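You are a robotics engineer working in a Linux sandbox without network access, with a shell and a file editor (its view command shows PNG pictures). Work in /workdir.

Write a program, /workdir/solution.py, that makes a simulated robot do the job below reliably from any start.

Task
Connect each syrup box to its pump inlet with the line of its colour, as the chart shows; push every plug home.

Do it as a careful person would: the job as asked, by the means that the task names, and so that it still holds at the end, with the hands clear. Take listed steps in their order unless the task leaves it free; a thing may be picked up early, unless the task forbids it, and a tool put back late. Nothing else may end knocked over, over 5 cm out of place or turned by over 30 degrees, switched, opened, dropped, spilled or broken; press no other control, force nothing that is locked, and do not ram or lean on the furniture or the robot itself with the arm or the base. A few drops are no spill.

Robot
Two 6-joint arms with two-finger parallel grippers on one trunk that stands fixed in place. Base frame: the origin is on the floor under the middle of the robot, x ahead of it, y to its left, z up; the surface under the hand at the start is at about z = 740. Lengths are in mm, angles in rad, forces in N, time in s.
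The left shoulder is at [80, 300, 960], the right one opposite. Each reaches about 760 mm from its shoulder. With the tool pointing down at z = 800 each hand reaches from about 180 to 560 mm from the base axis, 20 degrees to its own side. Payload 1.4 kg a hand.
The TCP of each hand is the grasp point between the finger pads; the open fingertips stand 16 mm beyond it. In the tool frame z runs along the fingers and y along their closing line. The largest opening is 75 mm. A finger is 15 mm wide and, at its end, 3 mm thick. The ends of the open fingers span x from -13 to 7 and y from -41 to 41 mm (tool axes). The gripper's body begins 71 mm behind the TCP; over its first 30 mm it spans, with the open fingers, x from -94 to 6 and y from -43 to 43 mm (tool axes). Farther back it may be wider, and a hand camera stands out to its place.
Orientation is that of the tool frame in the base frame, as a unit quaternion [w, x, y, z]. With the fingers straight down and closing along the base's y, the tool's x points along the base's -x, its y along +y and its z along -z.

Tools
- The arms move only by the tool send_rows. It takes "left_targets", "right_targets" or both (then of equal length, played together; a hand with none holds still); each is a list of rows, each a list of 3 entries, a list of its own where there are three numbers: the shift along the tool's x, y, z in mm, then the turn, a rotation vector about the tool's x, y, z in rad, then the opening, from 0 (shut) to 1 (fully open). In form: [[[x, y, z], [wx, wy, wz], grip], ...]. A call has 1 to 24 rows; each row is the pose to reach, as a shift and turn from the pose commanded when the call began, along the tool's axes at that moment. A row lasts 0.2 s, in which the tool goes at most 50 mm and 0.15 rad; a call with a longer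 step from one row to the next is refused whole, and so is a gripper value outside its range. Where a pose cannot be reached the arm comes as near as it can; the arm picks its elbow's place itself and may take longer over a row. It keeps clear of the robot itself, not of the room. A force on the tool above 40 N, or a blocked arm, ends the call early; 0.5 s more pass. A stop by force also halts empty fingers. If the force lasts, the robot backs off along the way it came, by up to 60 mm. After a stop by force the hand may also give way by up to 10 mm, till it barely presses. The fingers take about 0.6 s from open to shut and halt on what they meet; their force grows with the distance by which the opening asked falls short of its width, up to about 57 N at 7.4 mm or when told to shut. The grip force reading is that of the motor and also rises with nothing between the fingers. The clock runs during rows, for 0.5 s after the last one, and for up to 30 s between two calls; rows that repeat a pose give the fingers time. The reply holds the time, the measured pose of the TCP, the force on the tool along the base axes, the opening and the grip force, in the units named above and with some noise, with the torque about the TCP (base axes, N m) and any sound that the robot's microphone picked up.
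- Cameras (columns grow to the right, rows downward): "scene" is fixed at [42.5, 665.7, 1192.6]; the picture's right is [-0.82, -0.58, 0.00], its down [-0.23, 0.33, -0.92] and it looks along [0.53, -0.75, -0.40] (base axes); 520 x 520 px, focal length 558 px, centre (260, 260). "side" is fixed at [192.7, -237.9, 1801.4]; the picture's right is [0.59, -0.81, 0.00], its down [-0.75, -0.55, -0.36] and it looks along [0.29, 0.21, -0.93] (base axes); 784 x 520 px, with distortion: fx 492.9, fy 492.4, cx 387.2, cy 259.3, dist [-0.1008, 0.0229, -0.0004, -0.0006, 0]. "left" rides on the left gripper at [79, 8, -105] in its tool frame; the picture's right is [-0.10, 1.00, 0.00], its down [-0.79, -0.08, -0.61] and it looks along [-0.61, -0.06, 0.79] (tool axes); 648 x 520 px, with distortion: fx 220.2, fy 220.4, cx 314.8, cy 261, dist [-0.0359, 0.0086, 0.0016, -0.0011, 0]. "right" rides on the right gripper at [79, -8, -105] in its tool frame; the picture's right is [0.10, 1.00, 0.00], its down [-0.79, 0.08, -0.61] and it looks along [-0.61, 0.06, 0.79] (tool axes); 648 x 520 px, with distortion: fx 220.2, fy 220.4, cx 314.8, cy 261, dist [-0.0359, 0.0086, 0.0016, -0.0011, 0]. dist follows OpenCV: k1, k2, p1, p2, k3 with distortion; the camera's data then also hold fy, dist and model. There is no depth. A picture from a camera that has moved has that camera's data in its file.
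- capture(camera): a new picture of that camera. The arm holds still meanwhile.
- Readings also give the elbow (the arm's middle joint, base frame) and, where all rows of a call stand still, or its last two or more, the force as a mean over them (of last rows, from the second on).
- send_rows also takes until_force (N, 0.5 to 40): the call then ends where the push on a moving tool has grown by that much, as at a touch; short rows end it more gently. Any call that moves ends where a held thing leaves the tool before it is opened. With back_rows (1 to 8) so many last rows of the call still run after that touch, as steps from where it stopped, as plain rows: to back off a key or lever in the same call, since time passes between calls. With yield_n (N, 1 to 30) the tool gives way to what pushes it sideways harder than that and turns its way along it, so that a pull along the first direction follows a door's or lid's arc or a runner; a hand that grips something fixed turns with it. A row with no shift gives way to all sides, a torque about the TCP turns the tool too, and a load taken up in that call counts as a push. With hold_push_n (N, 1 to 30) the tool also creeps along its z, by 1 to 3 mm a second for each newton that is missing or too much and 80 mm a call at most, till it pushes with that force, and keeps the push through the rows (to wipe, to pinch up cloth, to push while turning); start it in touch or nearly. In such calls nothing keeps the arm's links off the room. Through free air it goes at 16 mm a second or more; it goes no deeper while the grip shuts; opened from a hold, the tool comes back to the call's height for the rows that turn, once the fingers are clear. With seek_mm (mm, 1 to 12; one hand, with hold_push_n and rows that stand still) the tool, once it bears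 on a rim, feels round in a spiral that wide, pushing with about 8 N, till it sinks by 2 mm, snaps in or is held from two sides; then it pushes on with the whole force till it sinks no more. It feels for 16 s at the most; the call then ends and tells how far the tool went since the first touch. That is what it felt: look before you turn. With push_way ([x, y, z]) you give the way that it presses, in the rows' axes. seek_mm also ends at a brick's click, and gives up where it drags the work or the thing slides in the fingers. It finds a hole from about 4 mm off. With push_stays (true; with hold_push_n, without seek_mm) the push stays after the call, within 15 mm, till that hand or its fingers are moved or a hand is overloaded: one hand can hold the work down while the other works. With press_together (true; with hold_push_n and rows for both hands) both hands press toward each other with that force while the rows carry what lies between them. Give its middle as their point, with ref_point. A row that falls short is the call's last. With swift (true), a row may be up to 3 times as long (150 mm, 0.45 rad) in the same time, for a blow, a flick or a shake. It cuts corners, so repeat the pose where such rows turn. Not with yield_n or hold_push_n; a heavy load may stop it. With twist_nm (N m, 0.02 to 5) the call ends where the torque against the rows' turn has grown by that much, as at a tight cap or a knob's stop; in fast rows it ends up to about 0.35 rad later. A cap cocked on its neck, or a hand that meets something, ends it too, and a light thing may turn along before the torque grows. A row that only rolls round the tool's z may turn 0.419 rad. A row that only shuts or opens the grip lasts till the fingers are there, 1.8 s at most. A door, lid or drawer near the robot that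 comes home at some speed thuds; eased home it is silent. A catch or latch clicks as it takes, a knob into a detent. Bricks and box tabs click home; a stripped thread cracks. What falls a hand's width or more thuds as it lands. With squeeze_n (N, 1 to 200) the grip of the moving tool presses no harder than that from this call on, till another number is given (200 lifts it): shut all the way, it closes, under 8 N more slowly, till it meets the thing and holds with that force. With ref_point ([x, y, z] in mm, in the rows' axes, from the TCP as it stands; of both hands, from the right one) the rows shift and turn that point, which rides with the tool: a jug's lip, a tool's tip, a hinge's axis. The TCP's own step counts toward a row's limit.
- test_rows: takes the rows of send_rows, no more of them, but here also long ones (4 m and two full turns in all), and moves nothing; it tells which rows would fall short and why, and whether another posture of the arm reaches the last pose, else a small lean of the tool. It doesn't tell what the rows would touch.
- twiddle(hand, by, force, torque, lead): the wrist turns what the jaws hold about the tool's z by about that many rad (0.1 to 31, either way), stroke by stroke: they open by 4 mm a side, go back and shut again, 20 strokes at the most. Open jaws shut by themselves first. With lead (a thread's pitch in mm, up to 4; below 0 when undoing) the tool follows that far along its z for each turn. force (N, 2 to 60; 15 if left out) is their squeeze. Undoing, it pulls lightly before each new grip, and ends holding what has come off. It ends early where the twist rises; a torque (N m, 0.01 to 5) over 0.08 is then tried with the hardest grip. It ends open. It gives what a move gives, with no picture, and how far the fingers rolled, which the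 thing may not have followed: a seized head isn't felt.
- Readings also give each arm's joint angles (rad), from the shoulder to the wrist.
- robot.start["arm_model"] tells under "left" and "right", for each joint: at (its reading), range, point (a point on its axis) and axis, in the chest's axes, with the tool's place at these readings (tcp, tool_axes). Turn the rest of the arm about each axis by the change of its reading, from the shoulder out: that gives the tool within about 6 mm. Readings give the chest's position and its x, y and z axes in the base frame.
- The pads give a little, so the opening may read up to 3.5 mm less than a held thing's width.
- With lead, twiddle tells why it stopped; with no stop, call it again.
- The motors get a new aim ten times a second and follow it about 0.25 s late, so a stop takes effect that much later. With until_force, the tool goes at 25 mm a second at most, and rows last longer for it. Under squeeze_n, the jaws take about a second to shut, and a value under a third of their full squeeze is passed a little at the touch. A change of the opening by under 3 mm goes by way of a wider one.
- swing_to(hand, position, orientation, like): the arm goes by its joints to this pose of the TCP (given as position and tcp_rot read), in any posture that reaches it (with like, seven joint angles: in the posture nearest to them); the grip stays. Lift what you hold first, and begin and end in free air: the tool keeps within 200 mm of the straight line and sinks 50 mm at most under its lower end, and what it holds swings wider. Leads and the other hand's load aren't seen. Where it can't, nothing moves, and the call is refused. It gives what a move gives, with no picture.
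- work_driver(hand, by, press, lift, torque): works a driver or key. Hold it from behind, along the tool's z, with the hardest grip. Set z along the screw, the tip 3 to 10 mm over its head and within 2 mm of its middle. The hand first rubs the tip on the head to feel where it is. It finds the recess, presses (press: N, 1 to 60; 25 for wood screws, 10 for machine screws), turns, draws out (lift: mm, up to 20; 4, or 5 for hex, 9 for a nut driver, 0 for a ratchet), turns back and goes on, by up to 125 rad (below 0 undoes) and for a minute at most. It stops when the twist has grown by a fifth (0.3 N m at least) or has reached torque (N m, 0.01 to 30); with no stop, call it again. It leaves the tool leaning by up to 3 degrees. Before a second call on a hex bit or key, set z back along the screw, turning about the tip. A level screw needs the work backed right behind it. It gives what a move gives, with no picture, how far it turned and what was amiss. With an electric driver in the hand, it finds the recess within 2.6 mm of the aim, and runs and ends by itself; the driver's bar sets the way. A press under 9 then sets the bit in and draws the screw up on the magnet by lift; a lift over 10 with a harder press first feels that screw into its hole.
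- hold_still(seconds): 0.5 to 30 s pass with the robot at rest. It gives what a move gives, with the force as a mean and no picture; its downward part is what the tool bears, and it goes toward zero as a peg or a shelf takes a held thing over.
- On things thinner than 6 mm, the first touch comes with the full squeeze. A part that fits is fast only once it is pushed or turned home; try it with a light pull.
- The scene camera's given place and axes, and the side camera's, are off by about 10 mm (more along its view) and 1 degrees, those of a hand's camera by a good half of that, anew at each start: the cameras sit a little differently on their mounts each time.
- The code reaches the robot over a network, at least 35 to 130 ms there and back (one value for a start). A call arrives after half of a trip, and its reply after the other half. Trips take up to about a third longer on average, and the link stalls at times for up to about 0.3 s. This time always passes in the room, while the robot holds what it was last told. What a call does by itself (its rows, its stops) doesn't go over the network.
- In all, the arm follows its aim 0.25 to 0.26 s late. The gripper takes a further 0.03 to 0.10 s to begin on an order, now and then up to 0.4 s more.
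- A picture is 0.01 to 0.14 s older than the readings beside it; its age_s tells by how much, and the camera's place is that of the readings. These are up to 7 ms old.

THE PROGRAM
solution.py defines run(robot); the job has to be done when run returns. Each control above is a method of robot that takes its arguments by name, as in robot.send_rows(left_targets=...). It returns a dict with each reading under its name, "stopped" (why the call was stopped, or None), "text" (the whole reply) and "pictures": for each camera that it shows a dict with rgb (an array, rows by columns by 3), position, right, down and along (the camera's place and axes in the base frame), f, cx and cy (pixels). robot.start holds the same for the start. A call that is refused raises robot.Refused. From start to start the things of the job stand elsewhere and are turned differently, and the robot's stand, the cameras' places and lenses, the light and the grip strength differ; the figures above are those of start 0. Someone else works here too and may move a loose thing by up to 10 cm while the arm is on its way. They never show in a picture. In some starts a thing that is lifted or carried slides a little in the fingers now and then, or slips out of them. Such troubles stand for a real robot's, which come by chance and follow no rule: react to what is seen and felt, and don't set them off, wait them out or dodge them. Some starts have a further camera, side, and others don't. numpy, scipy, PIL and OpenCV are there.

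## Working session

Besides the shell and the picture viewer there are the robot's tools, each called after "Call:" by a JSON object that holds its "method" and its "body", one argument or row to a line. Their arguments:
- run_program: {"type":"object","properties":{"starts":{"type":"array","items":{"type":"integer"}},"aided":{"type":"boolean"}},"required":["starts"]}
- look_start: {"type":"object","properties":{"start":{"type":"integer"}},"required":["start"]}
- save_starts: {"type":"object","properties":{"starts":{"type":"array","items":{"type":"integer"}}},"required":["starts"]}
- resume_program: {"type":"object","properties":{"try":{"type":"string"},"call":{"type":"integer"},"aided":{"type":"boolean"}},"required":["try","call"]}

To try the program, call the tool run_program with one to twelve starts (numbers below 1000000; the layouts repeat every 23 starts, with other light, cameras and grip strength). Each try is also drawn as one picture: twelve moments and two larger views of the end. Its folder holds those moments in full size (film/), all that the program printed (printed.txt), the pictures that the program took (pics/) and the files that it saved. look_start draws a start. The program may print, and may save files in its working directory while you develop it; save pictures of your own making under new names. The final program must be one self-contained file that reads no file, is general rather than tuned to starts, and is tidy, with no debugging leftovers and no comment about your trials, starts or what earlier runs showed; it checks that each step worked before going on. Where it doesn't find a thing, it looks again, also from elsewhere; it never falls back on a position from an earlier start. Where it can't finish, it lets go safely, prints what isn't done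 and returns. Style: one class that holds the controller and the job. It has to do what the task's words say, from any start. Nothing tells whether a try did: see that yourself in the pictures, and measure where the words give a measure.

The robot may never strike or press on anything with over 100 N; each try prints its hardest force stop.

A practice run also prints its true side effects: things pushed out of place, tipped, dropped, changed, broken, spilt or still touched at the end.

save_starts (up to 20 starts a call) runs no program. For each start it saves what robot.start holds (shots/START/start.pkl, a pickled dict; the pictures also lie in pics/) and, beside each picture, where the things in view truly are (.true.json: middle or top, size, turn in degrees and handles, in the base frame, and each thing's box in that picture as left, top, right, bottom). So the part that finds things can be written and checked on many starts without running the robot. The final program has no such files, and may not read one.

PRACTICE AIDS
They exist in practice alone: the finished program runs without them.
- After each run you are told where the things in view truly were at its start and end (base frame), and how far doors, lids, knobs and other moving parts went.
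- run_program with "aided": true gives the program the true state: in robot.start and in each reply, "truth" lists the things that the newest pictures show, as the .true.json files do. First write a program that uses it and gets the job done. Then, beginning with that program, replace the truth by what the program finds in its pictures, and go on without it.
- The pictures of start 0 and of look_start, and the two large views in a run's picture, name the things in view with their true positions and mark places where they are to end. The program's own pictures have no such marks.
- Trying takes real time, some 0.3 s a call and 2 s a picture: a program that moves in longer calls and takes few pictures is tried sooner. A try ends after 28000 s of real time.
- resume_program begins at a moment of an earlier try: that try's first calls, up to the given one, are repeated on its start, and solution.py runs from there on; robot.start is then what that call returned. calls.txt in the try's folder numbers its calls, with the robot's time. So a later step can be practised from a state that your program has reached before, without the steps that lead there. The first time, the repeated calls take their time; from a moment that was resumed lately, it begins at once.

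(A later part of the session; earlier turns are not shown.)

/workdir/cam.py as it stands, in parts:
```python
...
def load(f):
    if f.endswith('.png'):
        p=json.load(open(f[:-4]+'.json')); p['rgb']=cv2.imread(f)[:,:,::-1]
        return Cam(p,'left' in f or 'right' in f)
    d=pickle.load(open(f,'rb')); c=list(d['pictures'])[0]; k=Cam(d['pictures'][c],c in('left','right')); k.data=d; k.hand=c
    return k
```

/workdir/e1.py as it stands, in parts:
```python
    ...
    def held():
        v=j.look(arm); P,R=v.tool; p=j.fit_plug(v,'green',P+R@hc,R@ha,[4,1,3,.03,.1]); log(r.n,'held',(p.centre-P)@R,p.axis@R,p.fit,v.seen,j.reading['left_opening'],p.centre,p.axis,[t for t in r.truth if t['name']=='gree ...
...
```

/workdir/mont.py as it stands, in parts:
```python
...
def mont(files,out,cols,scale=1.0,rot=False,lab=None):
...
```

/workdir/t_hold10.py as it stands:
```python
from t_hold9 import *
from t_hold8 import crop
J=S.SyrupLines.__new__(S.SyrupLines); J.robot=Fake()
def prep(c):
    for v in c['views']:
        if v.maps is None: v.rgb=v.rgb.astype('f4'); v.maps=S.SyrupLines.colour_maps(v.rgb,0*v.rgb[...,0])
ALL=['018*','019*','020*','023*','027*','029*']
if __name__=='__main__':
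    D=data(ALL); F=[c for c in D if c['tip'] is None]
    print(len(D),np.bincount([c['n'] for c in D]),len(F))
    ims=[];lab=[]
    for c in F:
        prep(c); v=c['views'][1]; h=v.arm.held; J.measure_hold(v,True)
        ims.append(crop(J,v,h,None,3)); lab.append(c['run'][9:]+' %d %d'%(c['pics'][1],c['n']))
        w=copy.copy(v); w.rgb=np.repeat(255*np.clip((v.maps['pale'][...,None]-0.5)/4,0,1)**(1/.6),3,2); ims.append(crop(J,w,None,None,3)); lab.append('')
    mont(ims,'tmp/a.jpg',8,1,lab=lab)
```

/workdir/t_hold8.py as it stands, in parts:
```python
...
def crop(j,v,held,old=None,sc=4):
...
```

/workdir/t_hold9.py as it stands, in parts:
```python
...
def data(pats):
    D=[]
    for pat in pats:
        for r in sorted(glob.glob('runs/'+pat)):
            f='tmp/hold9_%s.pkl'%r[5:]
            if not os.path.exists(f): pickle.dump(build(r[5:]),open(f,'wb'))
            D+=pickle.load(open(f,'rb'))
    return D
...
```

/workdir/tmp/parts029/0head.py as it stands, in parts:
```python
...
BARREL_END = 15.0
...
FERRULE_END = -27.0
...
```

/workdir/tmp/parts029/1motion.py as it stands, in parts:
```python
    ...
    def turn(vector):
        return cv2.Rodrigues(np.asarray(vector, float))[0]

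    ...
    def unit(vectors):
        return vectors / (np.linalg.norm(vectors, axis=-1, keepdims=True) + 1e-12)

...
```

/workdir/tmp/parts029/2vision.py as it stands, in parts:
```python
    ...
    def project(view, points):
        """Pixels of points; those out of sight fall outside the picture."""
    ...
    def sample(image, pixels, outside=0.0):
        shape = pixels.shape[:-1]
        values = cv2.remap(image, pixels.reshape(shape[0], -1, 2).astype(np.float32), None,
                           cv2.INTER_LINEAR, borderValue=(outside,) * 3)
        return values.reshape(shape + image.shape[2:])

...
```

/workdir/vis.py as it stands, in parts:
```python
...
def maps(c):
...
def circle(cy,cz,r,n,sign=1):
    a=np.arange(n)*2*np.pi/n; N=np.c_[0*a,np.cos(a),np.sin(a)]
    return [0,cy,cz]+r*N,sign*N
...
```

View /workdir/tmp/a.jpg

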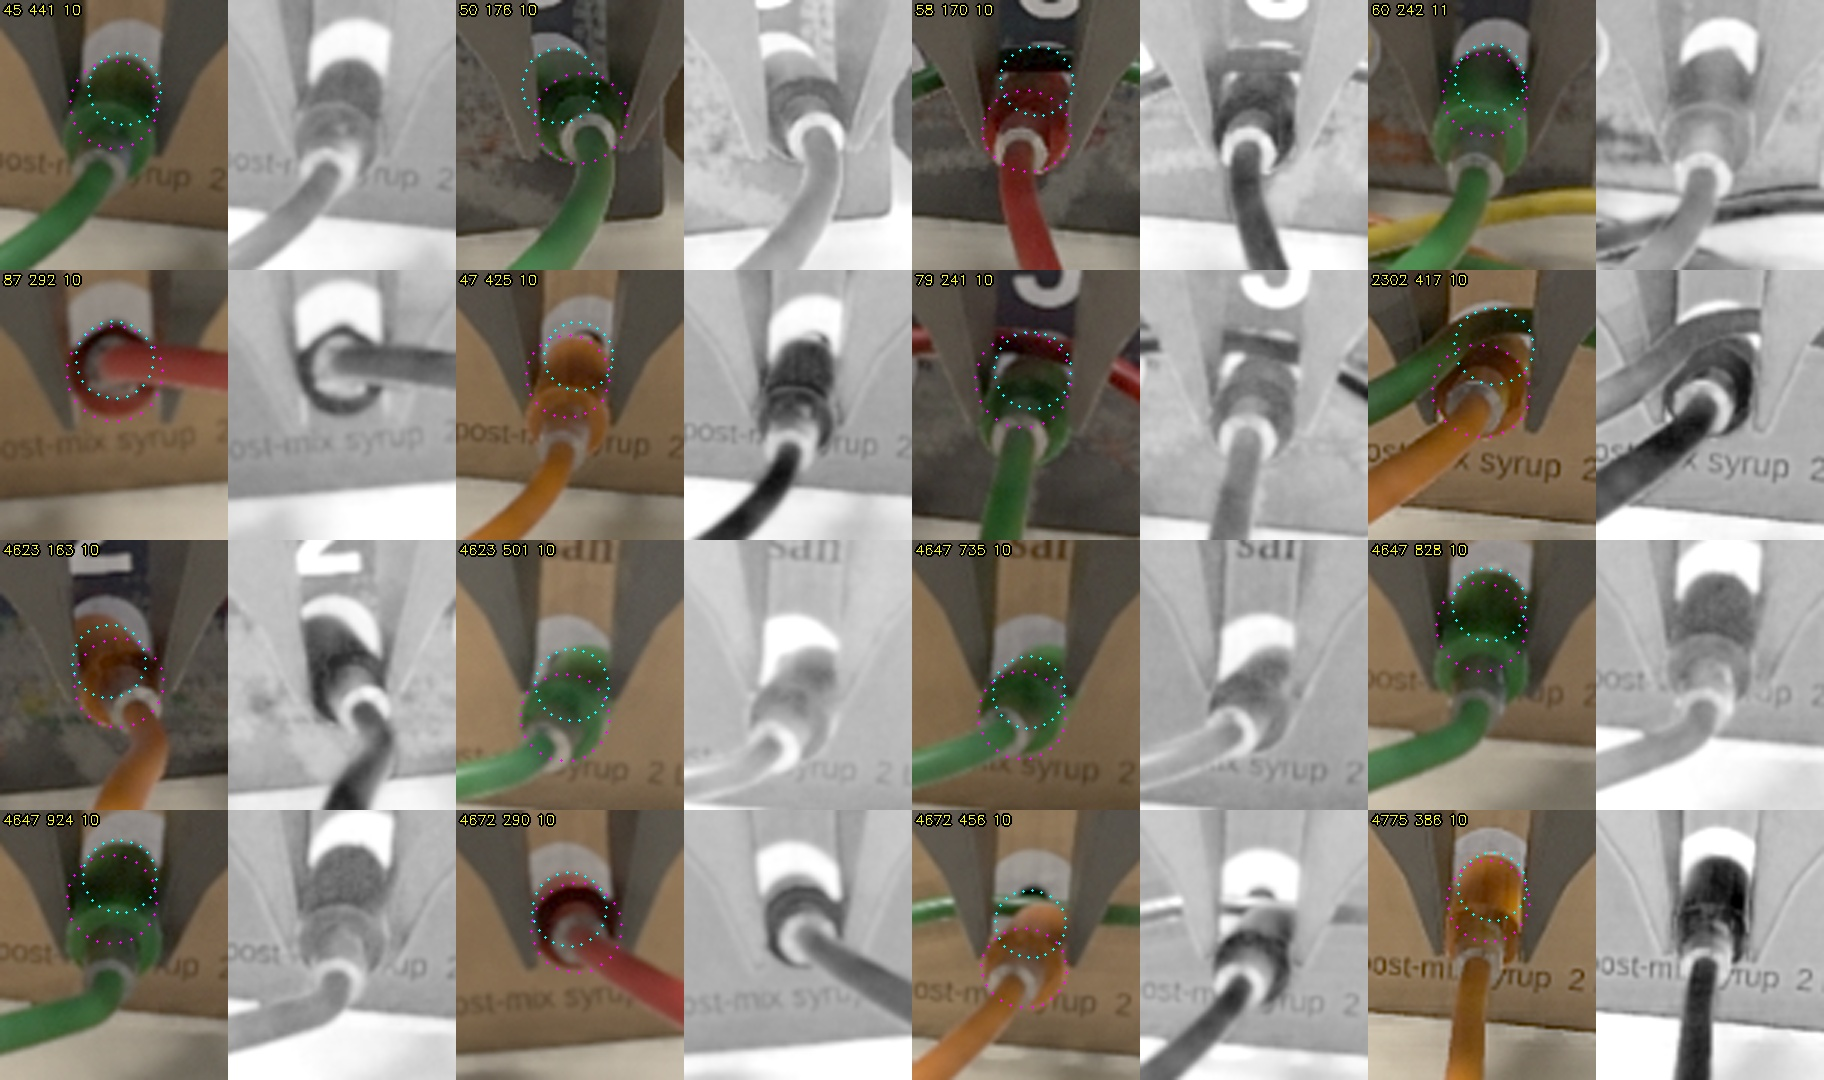

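```bash
cd /workdir && cat > t_hold11.py <<'E'
from t_hold10 import *
import itertools,time,multiprocessing as mp
DEG=S.DEG;Y=S.Y;Z=S.Z;BARREL_END=15;FERRULE_END=-27
cv2.setNumThreads(1)
def make(wf=.4,wf0=0.,wk=.5,pr=.01,py=.02,pyy=.02,px=.015,pz=.005,rk=(3.2,4.9,6.8),sk=.9,ka=90,fe=-27,fa=49):
  def measure_hold(view, pitch=False):
        self=J
        held, (position, turn) = view.arm.held, view.tool
        axis, middle = self.unit(held.axis * [1, 0, 1]), held.centre * [1, 0, 1]
        frame = np.array([axis, Y, np.cross(axis, Y)])
        shifts = np.moveaxis(np.mgrid[-18:13:3.0, -4.8:4.9:0.4, -12:12.1:0.4], 0, 3)
        def rim(name, along, span, *radii):
            angles = np.linspace(-span, span, span // 7 + 2) * DEG
            spokes = np.outer(np.cos(angles), frame[2]) + np.outer(np.sin(angles), Y)
            points = (middle + along * axis + shifts @ frame
                      + np.multiply.outer(radii, spokes)[:, :, None, None, None])
            return self.sample(view.maps[name], self.project(view, position + points @ turn.T))
        inner, outer = rim("pale", -BARREL_END, 145, 7.9, 9.3)
        rear = np.tanh((outer - inner) / 0.9).mean(axis=0) - np.abs(shifts) @ [px, pyy, pz]
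        hose, metal, beyond = rim("pale", fe, ka, *rk)
        ferrule = wk * np.tanh((metal - np.maximum(hose, beyond)) / sk).mean(axis=0)
        inner, outer = rim("grey", BARREL_END, fa, 8.0, 9.6)
        inner, outer = np.array([inner, outer]) / (np.percentile(outer[:,:,8:17,8:-8], 95) + 1)
        front = (wf if pitch else wf0) * (np.tanh((outer - inner) / 0.4) - 4 * np.clip(inner - 0.5, 0, 1)).mean(axis=0)
        sight = (view.arm.camera[0] - middle) @ frame.T
        options = []
        for slant in np.mgrid[-12:13, -24:29].reshape(2, -1).T:
            hidden = 0.4 * slant[1] < 4 + 2 * BARREL_END * sight[2] / sight[0]
            scores = (rear + np.roll(ferrule, np.round(0.4 * slant).astype(int), (1, 2))
                      + (0.1*(wf if pitch else wf0) if hidden else np.roll(front, -slant, (1, 2))) - 0.4 * np.abs(slant) @ [py, pr])
            options.append((scores.max(), shifts.reshape(-1, 3)[scores.argmax()], 0.4 * np.r_[0, slant]))
        sc, shift, slant = max(options, key=lambda option: option[0])
        held.centre = middle + (shift + slant / 2) @ frame
        held.axis = self.unit(2 * BARREL_END * axis + slant @ frame)
        held.sc=sc
  return measure_hold
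def one(a):
    i,spec=a; c=D[i]; prep(c); fn=J.measure_hold if spec=='now' else eval('make(%s)'%spec)
    h=copy.deepcopy(c['views'][0].arm.held); F=np.array([h.axis,S.Y,np.cross(h.axis,S.Y)]); arm=c['views'][0].arm
    def err():
        if c['tip'] is None: return [np.nan]*3
        e=h.centre+31*h.axis-c['tip']; sight=h.centre-arm.camera[0]; d=e@h.axis
        return [d,*(F@(e-d*sight/(sight@h.axis)))[1:]]
    e=err(); hs=[]
    for v,p in zip(c['views'],(0,1)):
        h0=v.arm.held; v.arm.held=h; fn(v,p); v.arm.held=h0; e+=err(); hs.append(copy.deepcopy(h))
    return e+[57.3*x.axis@F[k] for x in hs for k in (1,2)],hs
D=data(ALL); D=[c for i,c in enumerate(D) if c['n']>2 or i%9==0 or c['n']==2 and i%2]
def draw(idx,R,E,both=False):
    ims=[];lab=[]
    for i in idx:
        c=D[i]; prep(c)
        for k in ((0,1) if both else (1,)):
            ims.append(crop(J,c['views'][k],R[i][1][k],None,3)); lab.append(c['run'][9:]+' %d n%d %s %s'%(c['pics'][k],c['n'],E[i,[4+3*k,5+3*k]].round(1) if c['tip'] is not None else '',E[i,9+2*k:11+2*k].round().astype(int)))
    mont(ims,'tmp/a.jpg',8,1,lab=lab)
if __name__=='__main__':
  for spec in sys.argv[1:]:
    t=time.time()
    with mp.Pool(2) as p: R=p.map(one,[(i,spec) for i in range(len(D))])
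    E=np.array([r[0] for r in R]); ok=~np.isnan(E[:,0]); many=np.array([c['n']>2 for c in D])
    print('--',spec,len(D),'%.0fs'%(time.time()-t))
    for nm,m in (('few',ok&~many),('many',ok&many)):
        e=E[m][:,3:]; print(nm,m.sum(),'med',np.median(e,0)); print('   std',e.std(0),'>2',(np.abs(e-np.median(E[ok][:,3:],0))>2).sum(0)[:6])
    pickle.dump((R,E),open('tmp/h11.pkl','wb'))
  draw(np.flatnonzero(~ok),R,E,True)
E
OMP_NUM_THREADS=1 python3 t_hold11.py now ""
```

```text
-- now 194 12s
few 125 med [ 2.77  0.08  0.71  2.82  0.09  0.08  0.   -0.    0.   -0.95]
   std [2.52 0.7  1.41 2.53 0.53 0.93 0.   0.   0.   1.37] >2 [47  3 12 50  2  8]
many 53 med [ 1.15  0.41  0.71  1.13  0.4  -0.07  0.    0.    0.   -1.43]
   std [3.14 1.17 1.65 3.19 1.08 1.53 0.   0.   0.   1.94] >2 [29  8  9 27  6 10]multiprocessing.pool.RemoteTraceback: 
"""
Traceback (most recent call last):
  File "/workdir/t_hold11.py", line 46, in one
    h0=v.arm.held; v.arm.held=h; fn(v,p); v.arm.held=h0; e+=err(); hs.append(copy.deepcopy(h))
                                 ~~^^^^^
  File "/workdir/t_hold11.py", line 18, in measure_hold
    inner, outer = rim("pale", -BARREL_END, 145, 7.9, 9.3)
                   ~~~^^^^^^^^^^^^^^^^^^^^^^^^^^^^^^^^^^^^
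  File "/workdir/t_hold11.py", line 17, in rim
    return self.sample(view.maps[name], self.project(view, position + points @ turn.T))
           ~~~~~~~~~~~^^^^^^^^^^^^^^^^^^^^^^^^^^^^^^^^^^^^^^^^^^^^^^^^^^^^^^^^^^^^^^^^^
  File "src", line 439, in sample
cv2.error: OpenCV(4.12.0) /io/opencv/modules/imgproc/src/imgwarp.cpp:1713: error: (-215:Assertion failed) dst.cols < SHRT_MAX && dst.rows < SHRT_MAX && src.cols < SHRT_MAX && src.rows < SHRT_MAX in function 'remap'

"""

The above exception was the direct cause of the following exception:

Traceback (most recent call last):
  File "/workdir/t_hold11.py", line 59, in <module>
    with mp.Pool(2) as p: R=p.map(one,[(i,spec) for i in range(len(D))])
                            ~~~~~^^^^^^^^^^^^^^^^^^^^^^^^^^^^^^^^^^^^^^^
cv2.error: OpenCV(4.12.0) /io/opencv/modules/imgproc/src/imgwarp.cpp:1713: error: (-215:Assertion failed) dst.cols < SHRT_MAX && dst.rows < SHRT_MAX && src.cols < SHRT_MAX && src.rows < SHRT_MAX in function 'remap'
```

View /workdir/tmp/a.jpg

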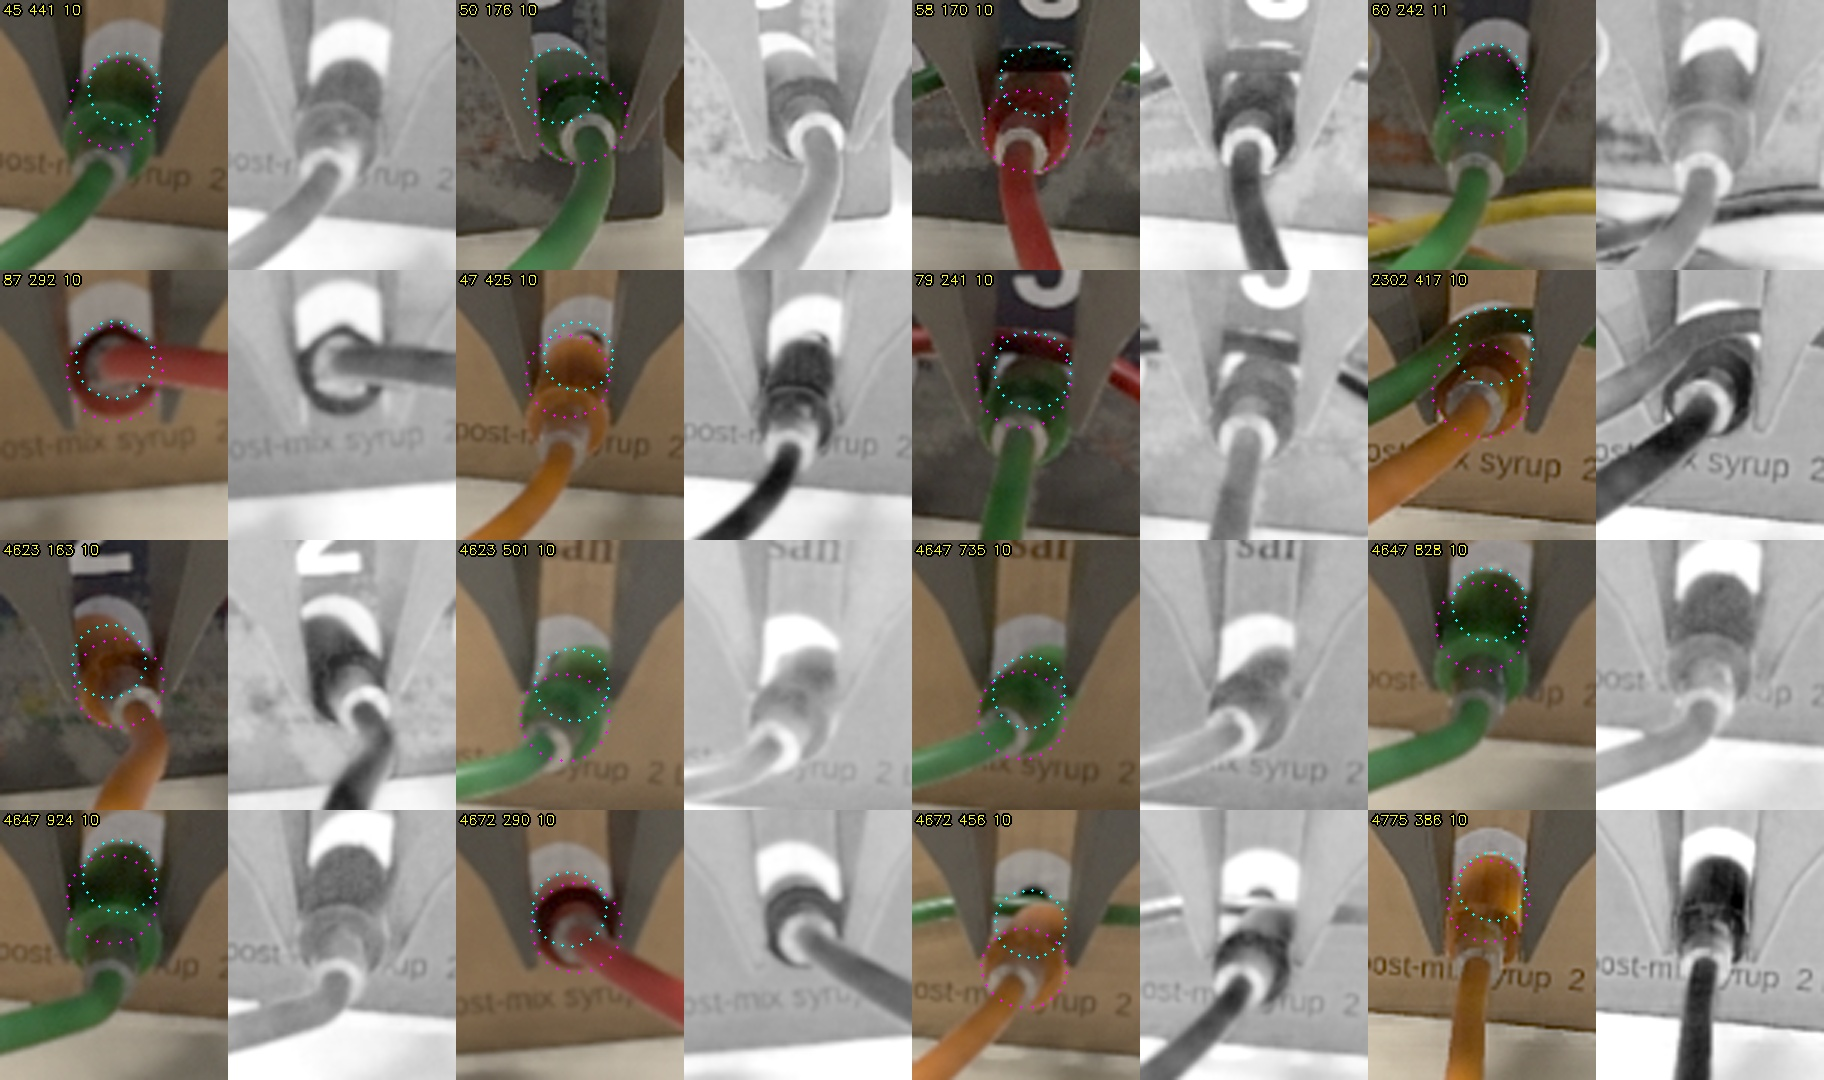

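```bash
cd /workdir && sed -n 60,92p parts/2vision.py; cat > /tmp/q.py <<'E'
from t_hold10 import *
D=[c for c in data(['027*','029*']) if c['n']==1]
acc={}
g=np.moveaxis(np.mgrid[12:-12:-.1,12:-12:-.1],0,2)
for c in D:
    prep(c); v=c['views'][1]; h=v.arm.held; J.measure_hold(v,True); P,R=v.tool; up=np.cross(h.axis,S.Y)
    pts=h.centre-27*h.axis+g@[up,S.Y]
    acc.setdefault((c['colour'],v.arm.name),[]).append(J.sample(v.maps['pale'],J.project(v,P+pts@R.T)))
ims=[];lab=[]
for k,a in acc.items():
    m=np.mean(a,0); print(k,len(a),'up',m[120::-8,120][:11].round(1),'side',m[120,120::-8][:11].round(1) if k[1]=='left' else m[120,120::8][:11].round(1))
    im=cv2.cvtColor((np.clip((m-1)/3.5,0,1)*255).astype('u1'),cv2.COLOR_GRAY2BGR)
    for r in (40,60): cv2.circle(im,(120,120),r,(255,0,255),1)
    ims.append(im); lab.append('%s %s %d'%(*k,len(a)))
mont(ims,'tmp/a.jpg',6,1,lab=lab)
E
PYTHONPATH=/workdir python3 /tmp/q.py
```

```text
        view.axes = turn @ self.turn(mount[3:]) @ arm.camera[1]

    @staticmethod
    def project(view, points):
        """Pixels of points; those out of sight fall outside the picture."""
        local = (points - view.eye) @ view.axes
        depth = np.maximum(local[..., 2], 0.4 * np.hypot(local[..., 0], local[..., 1]) + 1e-6)
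        x, y = local[..., 0] / depth, local[..., 1] / depth
        k1, k2, p1, p2, k3 = view.lens
        r = x * x + y * y
        gain = 1 + r * (k1 + r * (k2 + r * k3))
        bent = np.stack([x * gain + 2 * p1 * x * y + p2 * (r + 2 * x * x),
                         y * gain + 2 * p2 * x * y + p1 * (r + 2 * y * y)], -1)
        return bent * view.focal + view.centre

    @staticmethod
    def rays(view, pixels):
        bent = (np.reshape(pixels, (-1, 1, 2)) - view.centre) / view.focal
        flat = cv2.undistortPoints(bent, np.eye(3), view.lens).reshape(-1, 2)
        return np.c_[flat, np.ones(len(flat))] @ view.axes.T

    def on_level(self, view, pixels, height):
        rays = self.rays(view, pixels)
        return view.eye + rays * (height - view.eye[2]) / np.minimum(rays[:, 2:], -1e-3)

    @staticmethod
    def sample(image, pixels, outside=0.0):
        shape = pixels.shape[:-1]
        values = cv2.remap(image, pixels.reshape(shape[0], -1, 2).astype(np.float32), None,
                           cv2.INTER_LINEAR, borderValue=(outside,) * 3)
        return values.reshape(shape + image.shape[2:])

    @staticmethodTraceback (most recent call last):
  File "/tmp/q.py", line 1, in <module>
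    from t_hold10 import *
  File "/workdir/t_hold10.py", line 1, in <module>
    from t_hold9 import *
  File "/workdir/t_hold9.py", line 1, in <module>
    from replay import *
  File "/workdir/replay.py", line 1, in <module>
    import pickle, numpy as np, cv2, glob, types, sys
ModuleNotFoundError: No module named 'cv2'
```

View /workdir/tmp/a.jpg

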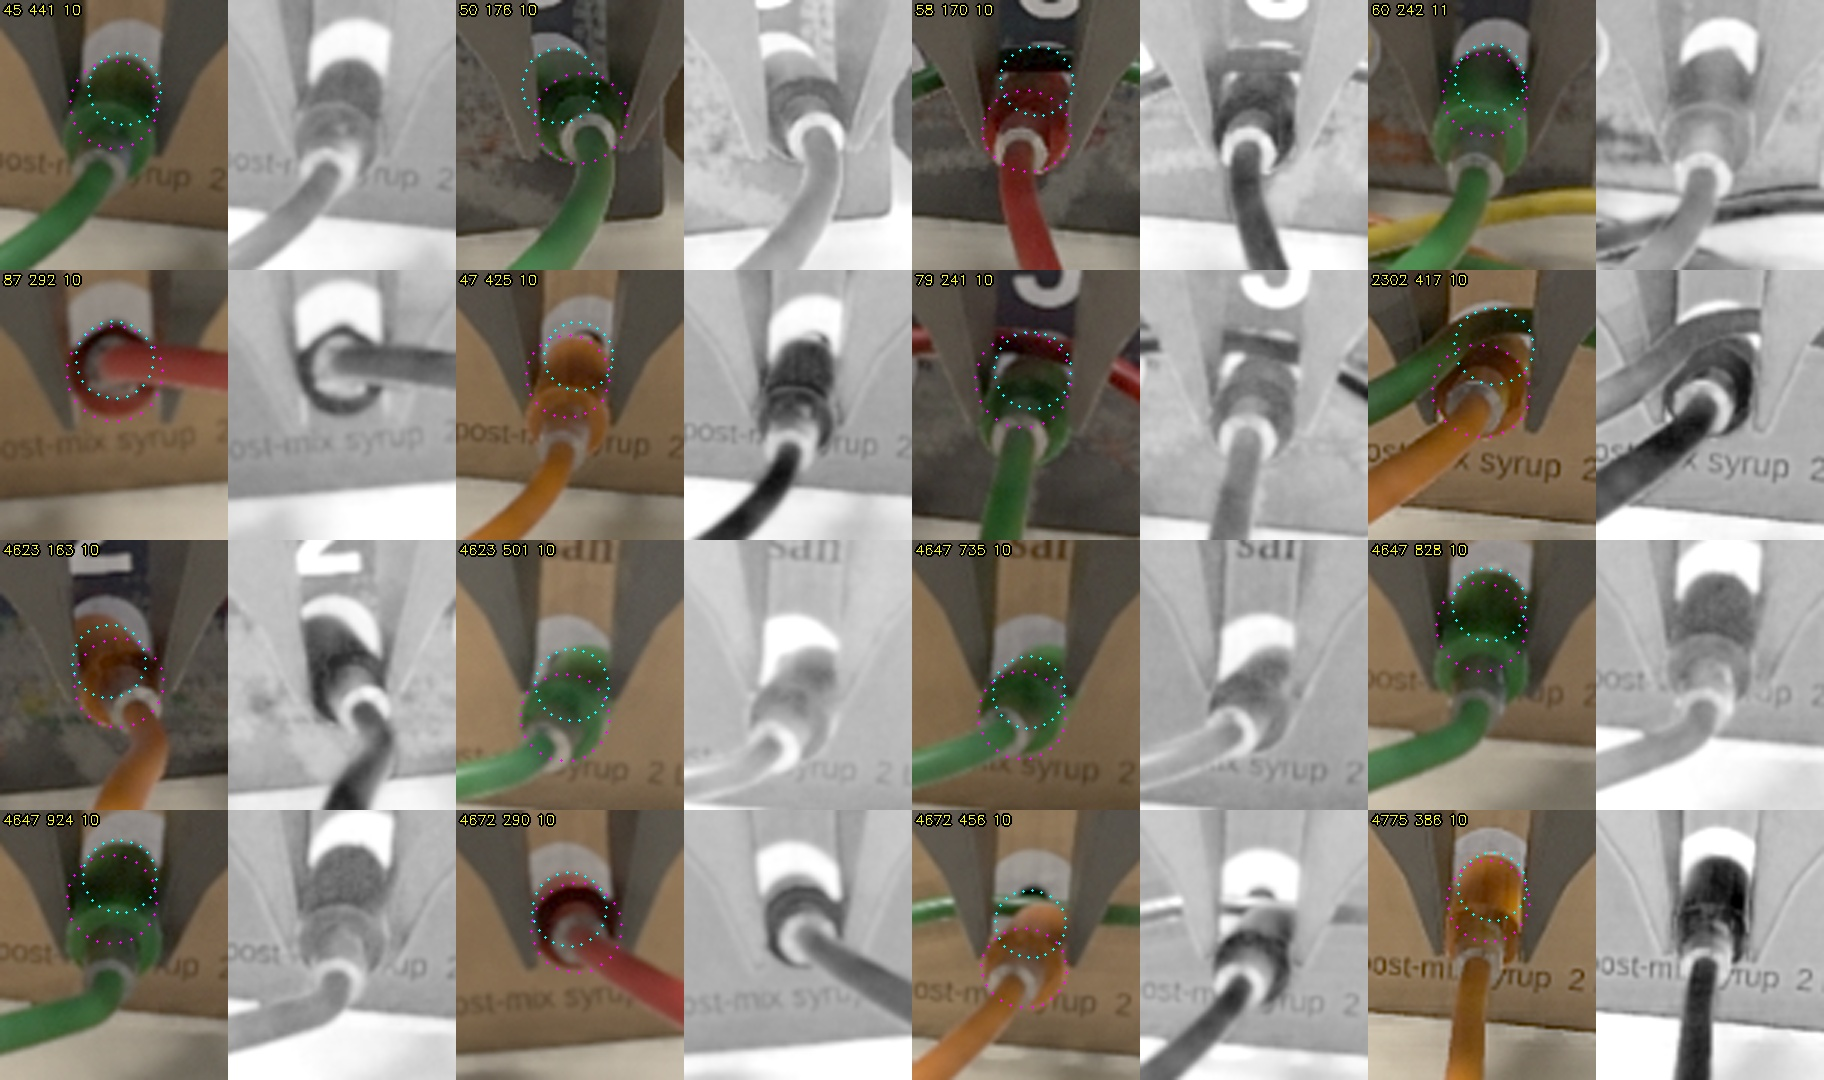

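```bash
cd /workdir && python3 /tmp/q.py
```

```text
('blue', 'left') 18 up [2.8 3.  3.4 3.8 3.7 3.4 2.7 2.4 2.4 2.3 2.3] side [2.8 2.9 3.  3.5 4.  4.1 3.9 3.1 2.6 2.9 3.4]
('yellow', 'right') 21 up [2.4 2.5 2.9 3.3 3.3 3.1 2.6 2.2 2.1 1.9 1.7] side [2.4 2.4 2.5 2.9 3.5 3.6 3.2 2.4 1.8 2.1 2.7]
('red', 'right') 20 up [2.6 2.7 2.9 3.3 3.5 3.3 2.7 2.4 2.2 2.  1.9] side [2.6 2.7 2.7 3.3 3.8 3.9 3.4 2.3 1.8 2.  2.6]
('orange', 'left') 23 up [2.3 2.5 2.9 3.4 3.5 3.2 2.6 2.3 2.3 2.  1.7] side [2.3 2.4 2.6 3.2 3.6 3.7 3.1 2.1 1.7 2.1 2.8]
('blue', 'right') 18 up [2.9 3.  3.4 3.9 4.  3.7 3.1 2.9 2.7 2.3 2.2] side [2.9 2.9 3.1 3.8 4.3 4.3 4.  3.  2.5 2.8 3.4]
('yellow', 'left') 19 up [1.7 1.9 2.4 3.  3.2 3.  2.3 1.7 1.7 1.6 1.5] side [1.7 1.7 2.1 2.9 3.7 3.8 3.2 2.  1.6 2.1 2.7]
('green', 'right') 19 up [2.8 2.8 3.1 3.6 3.8 3.6 2.9 2.5 2.4 2.3 2.2] side [2.8 2.8 2.9 3.5 4.1 4.2 3.7 2.7 2.4 2.6 3.1]
('orange', 'right') 16 up [1.6 1.9 2.3 3.  3.4 3.2 2.5 1.9 1.8 1.7 1.6] side [1.6 1.6 1.9 2.8 3.8 4.  3.4 2.  1.6 2.  2.7]
('green', 'left') 12 up [2.9 2.9 3.2 3.8 3.9 3.6 3.1 2.8 2.7 2.5 2.4] side [2.9 2.9 3.  3.3 3.8 3.9 3.5 2.6 2.2 2.5 3.1]
('red', 'left') 19 up [2.1 2.3 2.7 3.3 3.5 3.3 2.6 2.1 2.  1.9 1.8] side [2.1 2.2 2.5 3.2 3.8 3.9 3.4 2.2 1.8 2.2 2.8]
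```

View /workdir/tmp/a.jpg

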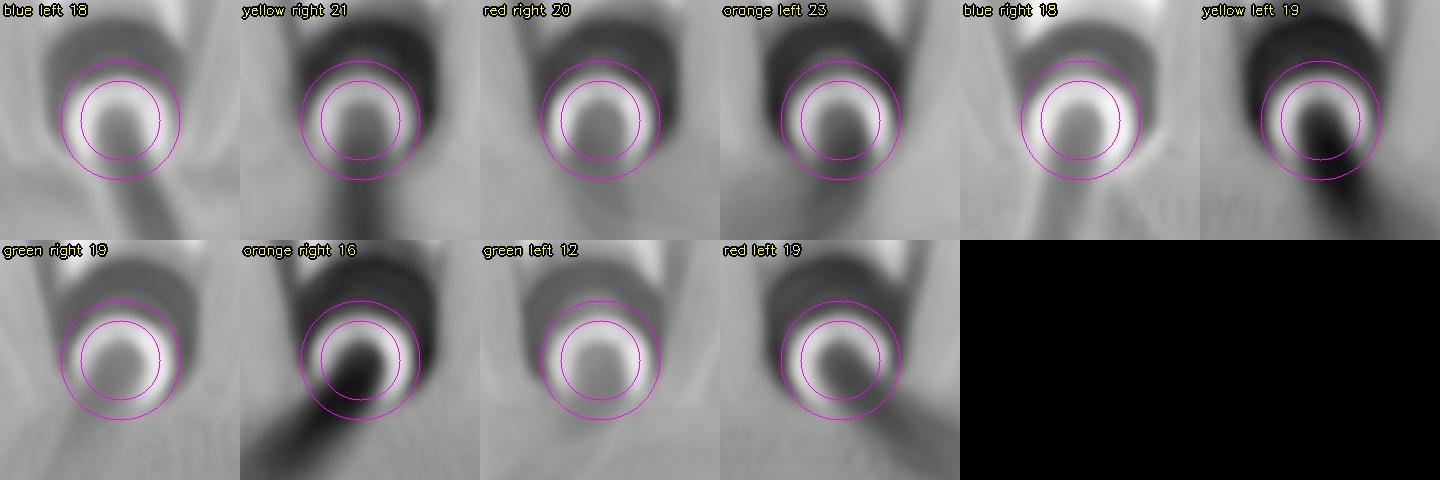

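```bash
cd /workdir && python3 - <<'E'
s=open('t_hold11.py').read()
s=s.replace('''            points = (middle + along * axis + shifts @ frame
                      + np.multiply.outer(radii, spokes)[:, :, None, None, None])
            return self.sample(view.maps[name], self.project(view, position + points @ turn.T))
''','''            centres = position + (middle + along * axis + shifts @ frame) @ turn.T
            return [self.sample(view.maps[name], self.project(view, centres + radius * spokes[:, None, None, None] @ turn.T)) for radius in radii]
''').replace('rk=(3.2,4.9,6.8)','rk=(1.7,3.8,6.0)').replace('np.round(0.4 * slant)','np.round((-fe-15)/30 * slant)')
open('t_hold11.py','w').write(s)
E
OMP_NUM_THREADS=1 python3 t_hold11.py "" "fe=-30"
```

```text
--  194 32s
few 125 med [ 2.68  0.09  1.56  2.68  0.08  0.29  0.    1.53  0.   -0.  ]
   std [2.56 0.54 1.32 2.64 0.47 0.8  0.54 1.89 0.83 1.62] >2 [47  0 16 50  0  4]
many 53 med [ 1.03  0.36  1.61  1.01  0.18  0.5   0.    1.53  0.   -0.  ]
   std [3.1  0.9  1.68 2.99 0.75 1.73 1.24 1.97 1.52 2.18] >2 [28  3 12 27  1  8]
-- fe=-30 194 32s
few 125 med [ 2.7   0.1   0.3   2.88  0.01  0.06  0.   -0.    0.   -0.76]
   std [2.54 0.8  1.36 2.59 0.52 0.85 0.86 1.74 0.79 1.59] >2 [49  3 15 49  0  5]
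many 53 med [ 1.    0.32  0.41  1.18  0.34 -0.01  0.   -0.    0.   -0.76]
   std [3.18 0.81 2.33 3.01 0.67 1.61 0.97 2.34 1.38 1.83] >2 [27  1 11 24  1  7]
```

View /workdir/tmp/a.jpg

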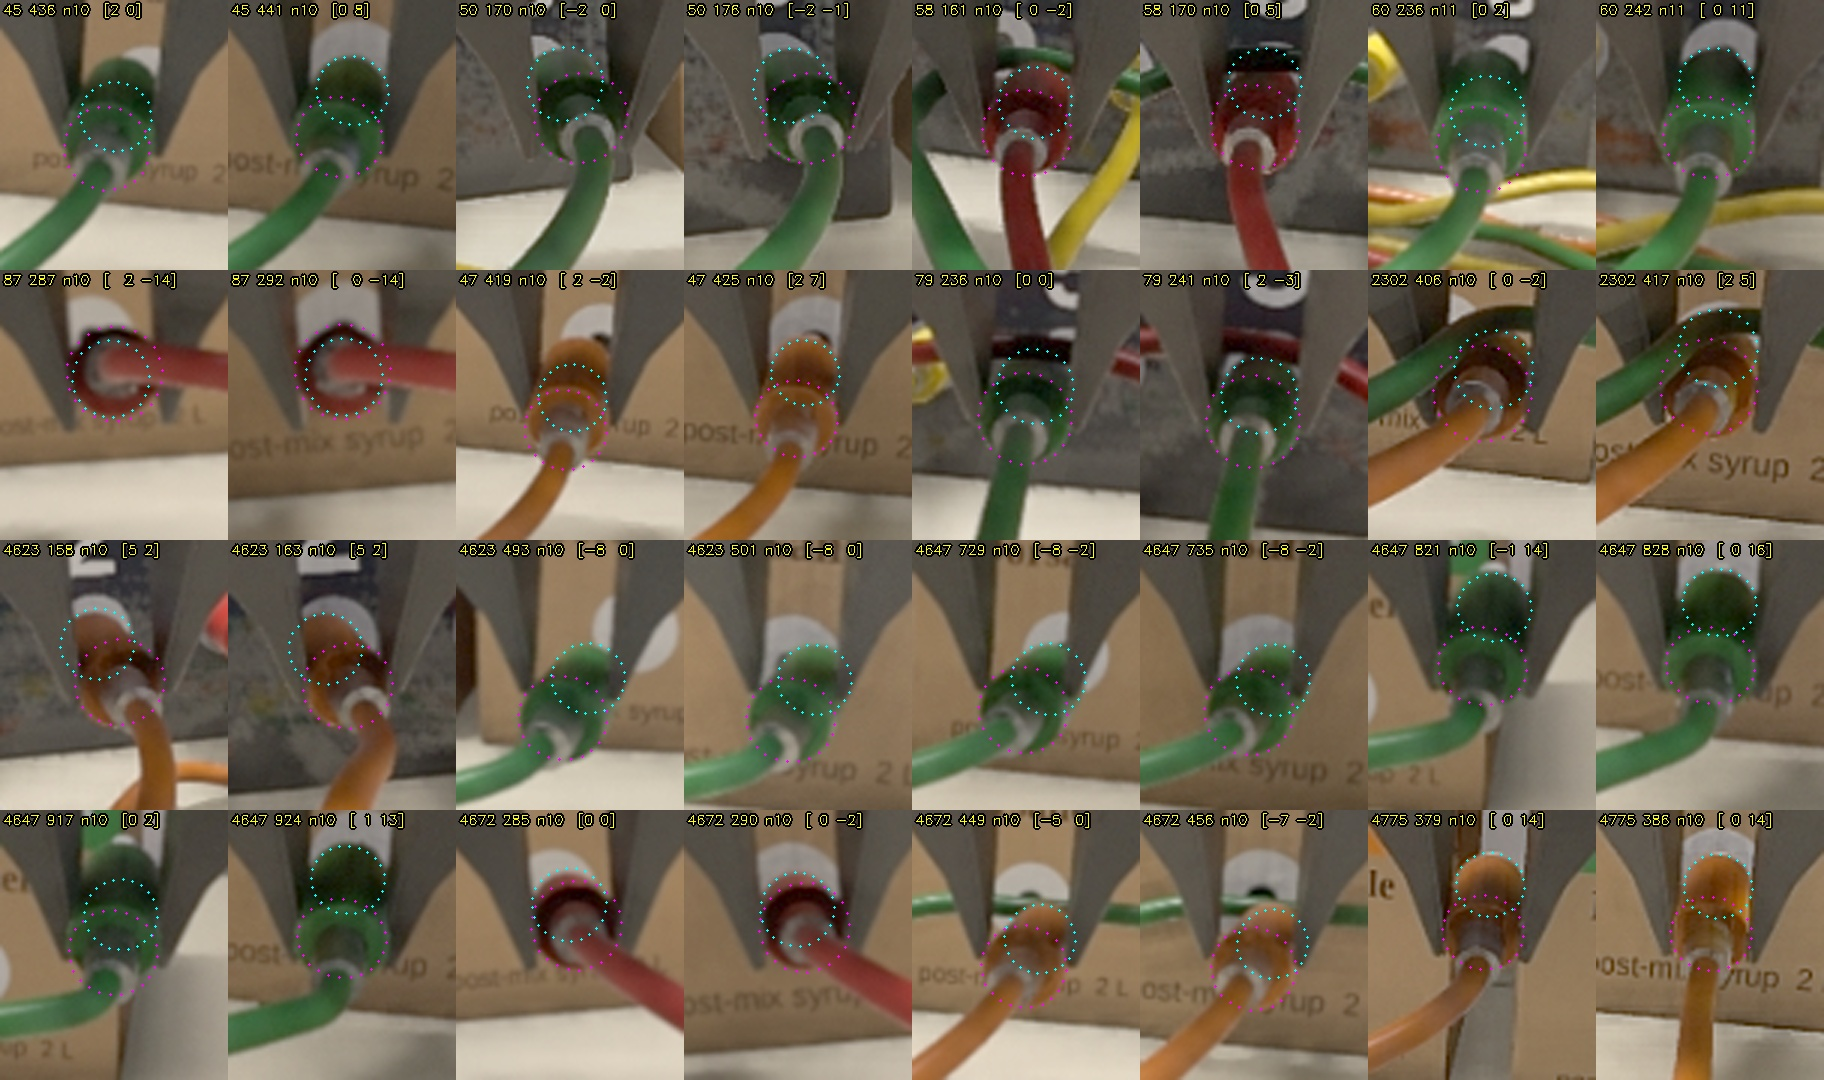

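```bash
cd /workdir && OMP_NUM_THREADS=1 python3 t_hold11.py "fe=-29,wf0=.15" "fe=-29,wk=.8" "fe=-29,ka=115" "fe=-29,wf=.6" "fe=-29,px=.008" "fe=-29,py=.01" "fe=-29" | cut -c1-150; cat > /tmp/q.py <<'E'
from t_hold11 import *
R,E=pickle.load(open('tmp/h11.pkl','rb'))
idx=np.argsort(-np.nan_to_num(np.hypot(E[:,7],E[:,8])))[:16]
draw(idx,R,E)
E
python3 /tmp/q.py
```

```text
-- fe=-29,wf0=.15 194 33s
few 125 med [ 2.79  0.1   0.1   2.78  0.07  0.07  0.   -0.76  0.   -0.76]
   std [2.61 0.55 1.09 2.65 0.46 0.8  0.86 1.66 0.73 1.51] >2 [46  0  7 48  0  4]
many 53 med [ 1.46  0.24 -0.28  1.55  0.4   0.21  0.   -0.76  0.   -0.76]
   std [3.26 0.63 1.63 3.24 0.75 1.7  1.31 1.97 1.49 1.93] >2 [26  0 11 25  1  7]
-- fe=-29,wk=.8 194 36s
few 125 med [ 2.7   0.1   0.63  2.73  0.07  0.17  0.   -0.    0.   -0.76]
   std [2.54 0.78 1.29 2.59 0.48 0.79 0.95 1.74 0.76 1.56] >2 [49  2 16 46  0  3]
many 53 med [ 1.    0.4   0.77  1.55  0.33  0.24  0.    0.    0.   -0.76]
   std [3.14 0.88 1.63 3.18 0.76 1.76 1.31 1.68 1.49 1.93] >2 [27  2 12 24  1  7]
-- fe=-29,ka=115 194 40s
few 125 med [ 2.73  0.1   0.56  2.83  0.07  0.06  0.   -0.    0.   -0.76]
   std [2.52 0.58 1.21 2.51 0.48 0.81 0.71 1.7  0.77 1.59] >2 [47  1 11 44  0  5]
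many 53 med [ 1.    0.34  0.74  1.    0.45  0.12  0.    0.    0.   -0.76]
   std [3.11 0.84 2.46 3.11 0.74 1.74 1.22 2.6  1.48 1.97] >2 [28  2  9 25  1  7]
-- fe=-29,wf=.6 194 35s
few 125 med [ 2.69  0.09  0.72  2.78  0.    0.13  0.   -0.    0.   -0.76]
   std [2.52 0.73 1.26 2.66 0.47 0.82 0.87 1.62 0.81 1.41] >2 [48  2 12 46  0  4]
many 53 med [ 1.    0.4   0.74  1.    0.31  0.24  0.    0.    0.   -0.76]
   std [3.13 0.8  1.51 3.14 0.8  1.73 1.16 1.55 1.53 2.01] >2 [27  2  9 25  1  6]
-- fe=-29,px=.008 194 38s
few 125 med [ 2.91  0.1   0.63  3.41  0.07  0.26  0.   -0.    0.   -0.76]
   std [2.49 0.67 1.26 2.56 0.49 0.79 0.75 1.68 0.73 1.64] >2 [53  1 13 54  0  3]
many 53 med [ 2.15  0.4   0.76  2.52  0.24  0.34  0.    0.    0.   -0.76]
   std [2.89 0.79 1.56 2.75 0.86 1.63 0.99 1.59 1.51 1.95] >2 [23  2 10 25  1  7]
-- fe=-29,py=.01 194 34s
few 125 med [ 2.69  0.1   0.73  2.73  0.04  0.17  0.   -0.    0.   -0.76]
   std [2.52 0.82 1.26 2.54 0.49 0.83 1.11 1.62 0.82 1.51] >2 [48  3 12 45  0  4]
many 53 med [ 1.    0.28  0.64  1.13  0.28  0.24  0.    0.    0.   -0.76]
   std [3.16 0.94 1.48 3.18 0.79 1.64 1.5  1.54 1.6  1.97] >2 [28  2  9 25  1  7]
-- fe=-29 194 37s
few 125 med [ 2.69  0.09  0.72  2.78  0.06  0.17  0.   -0.    0.   -0.76]
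   std [2.52 0.73 1.26 2.55 0.48 0.84 0.87 1.62 0.75 1.52] >2 [48  2 12 45  0  5]
many 53 med [ 1.    0.4   0.74  1.    0.31  0.21  0.    0.    0.   -0.76]
   std [3.13 0.8  1.51 3.14 0.79 1.72 1.16 1.55 1.51 2.03] >2 [27  2  9 25  1  6]
```

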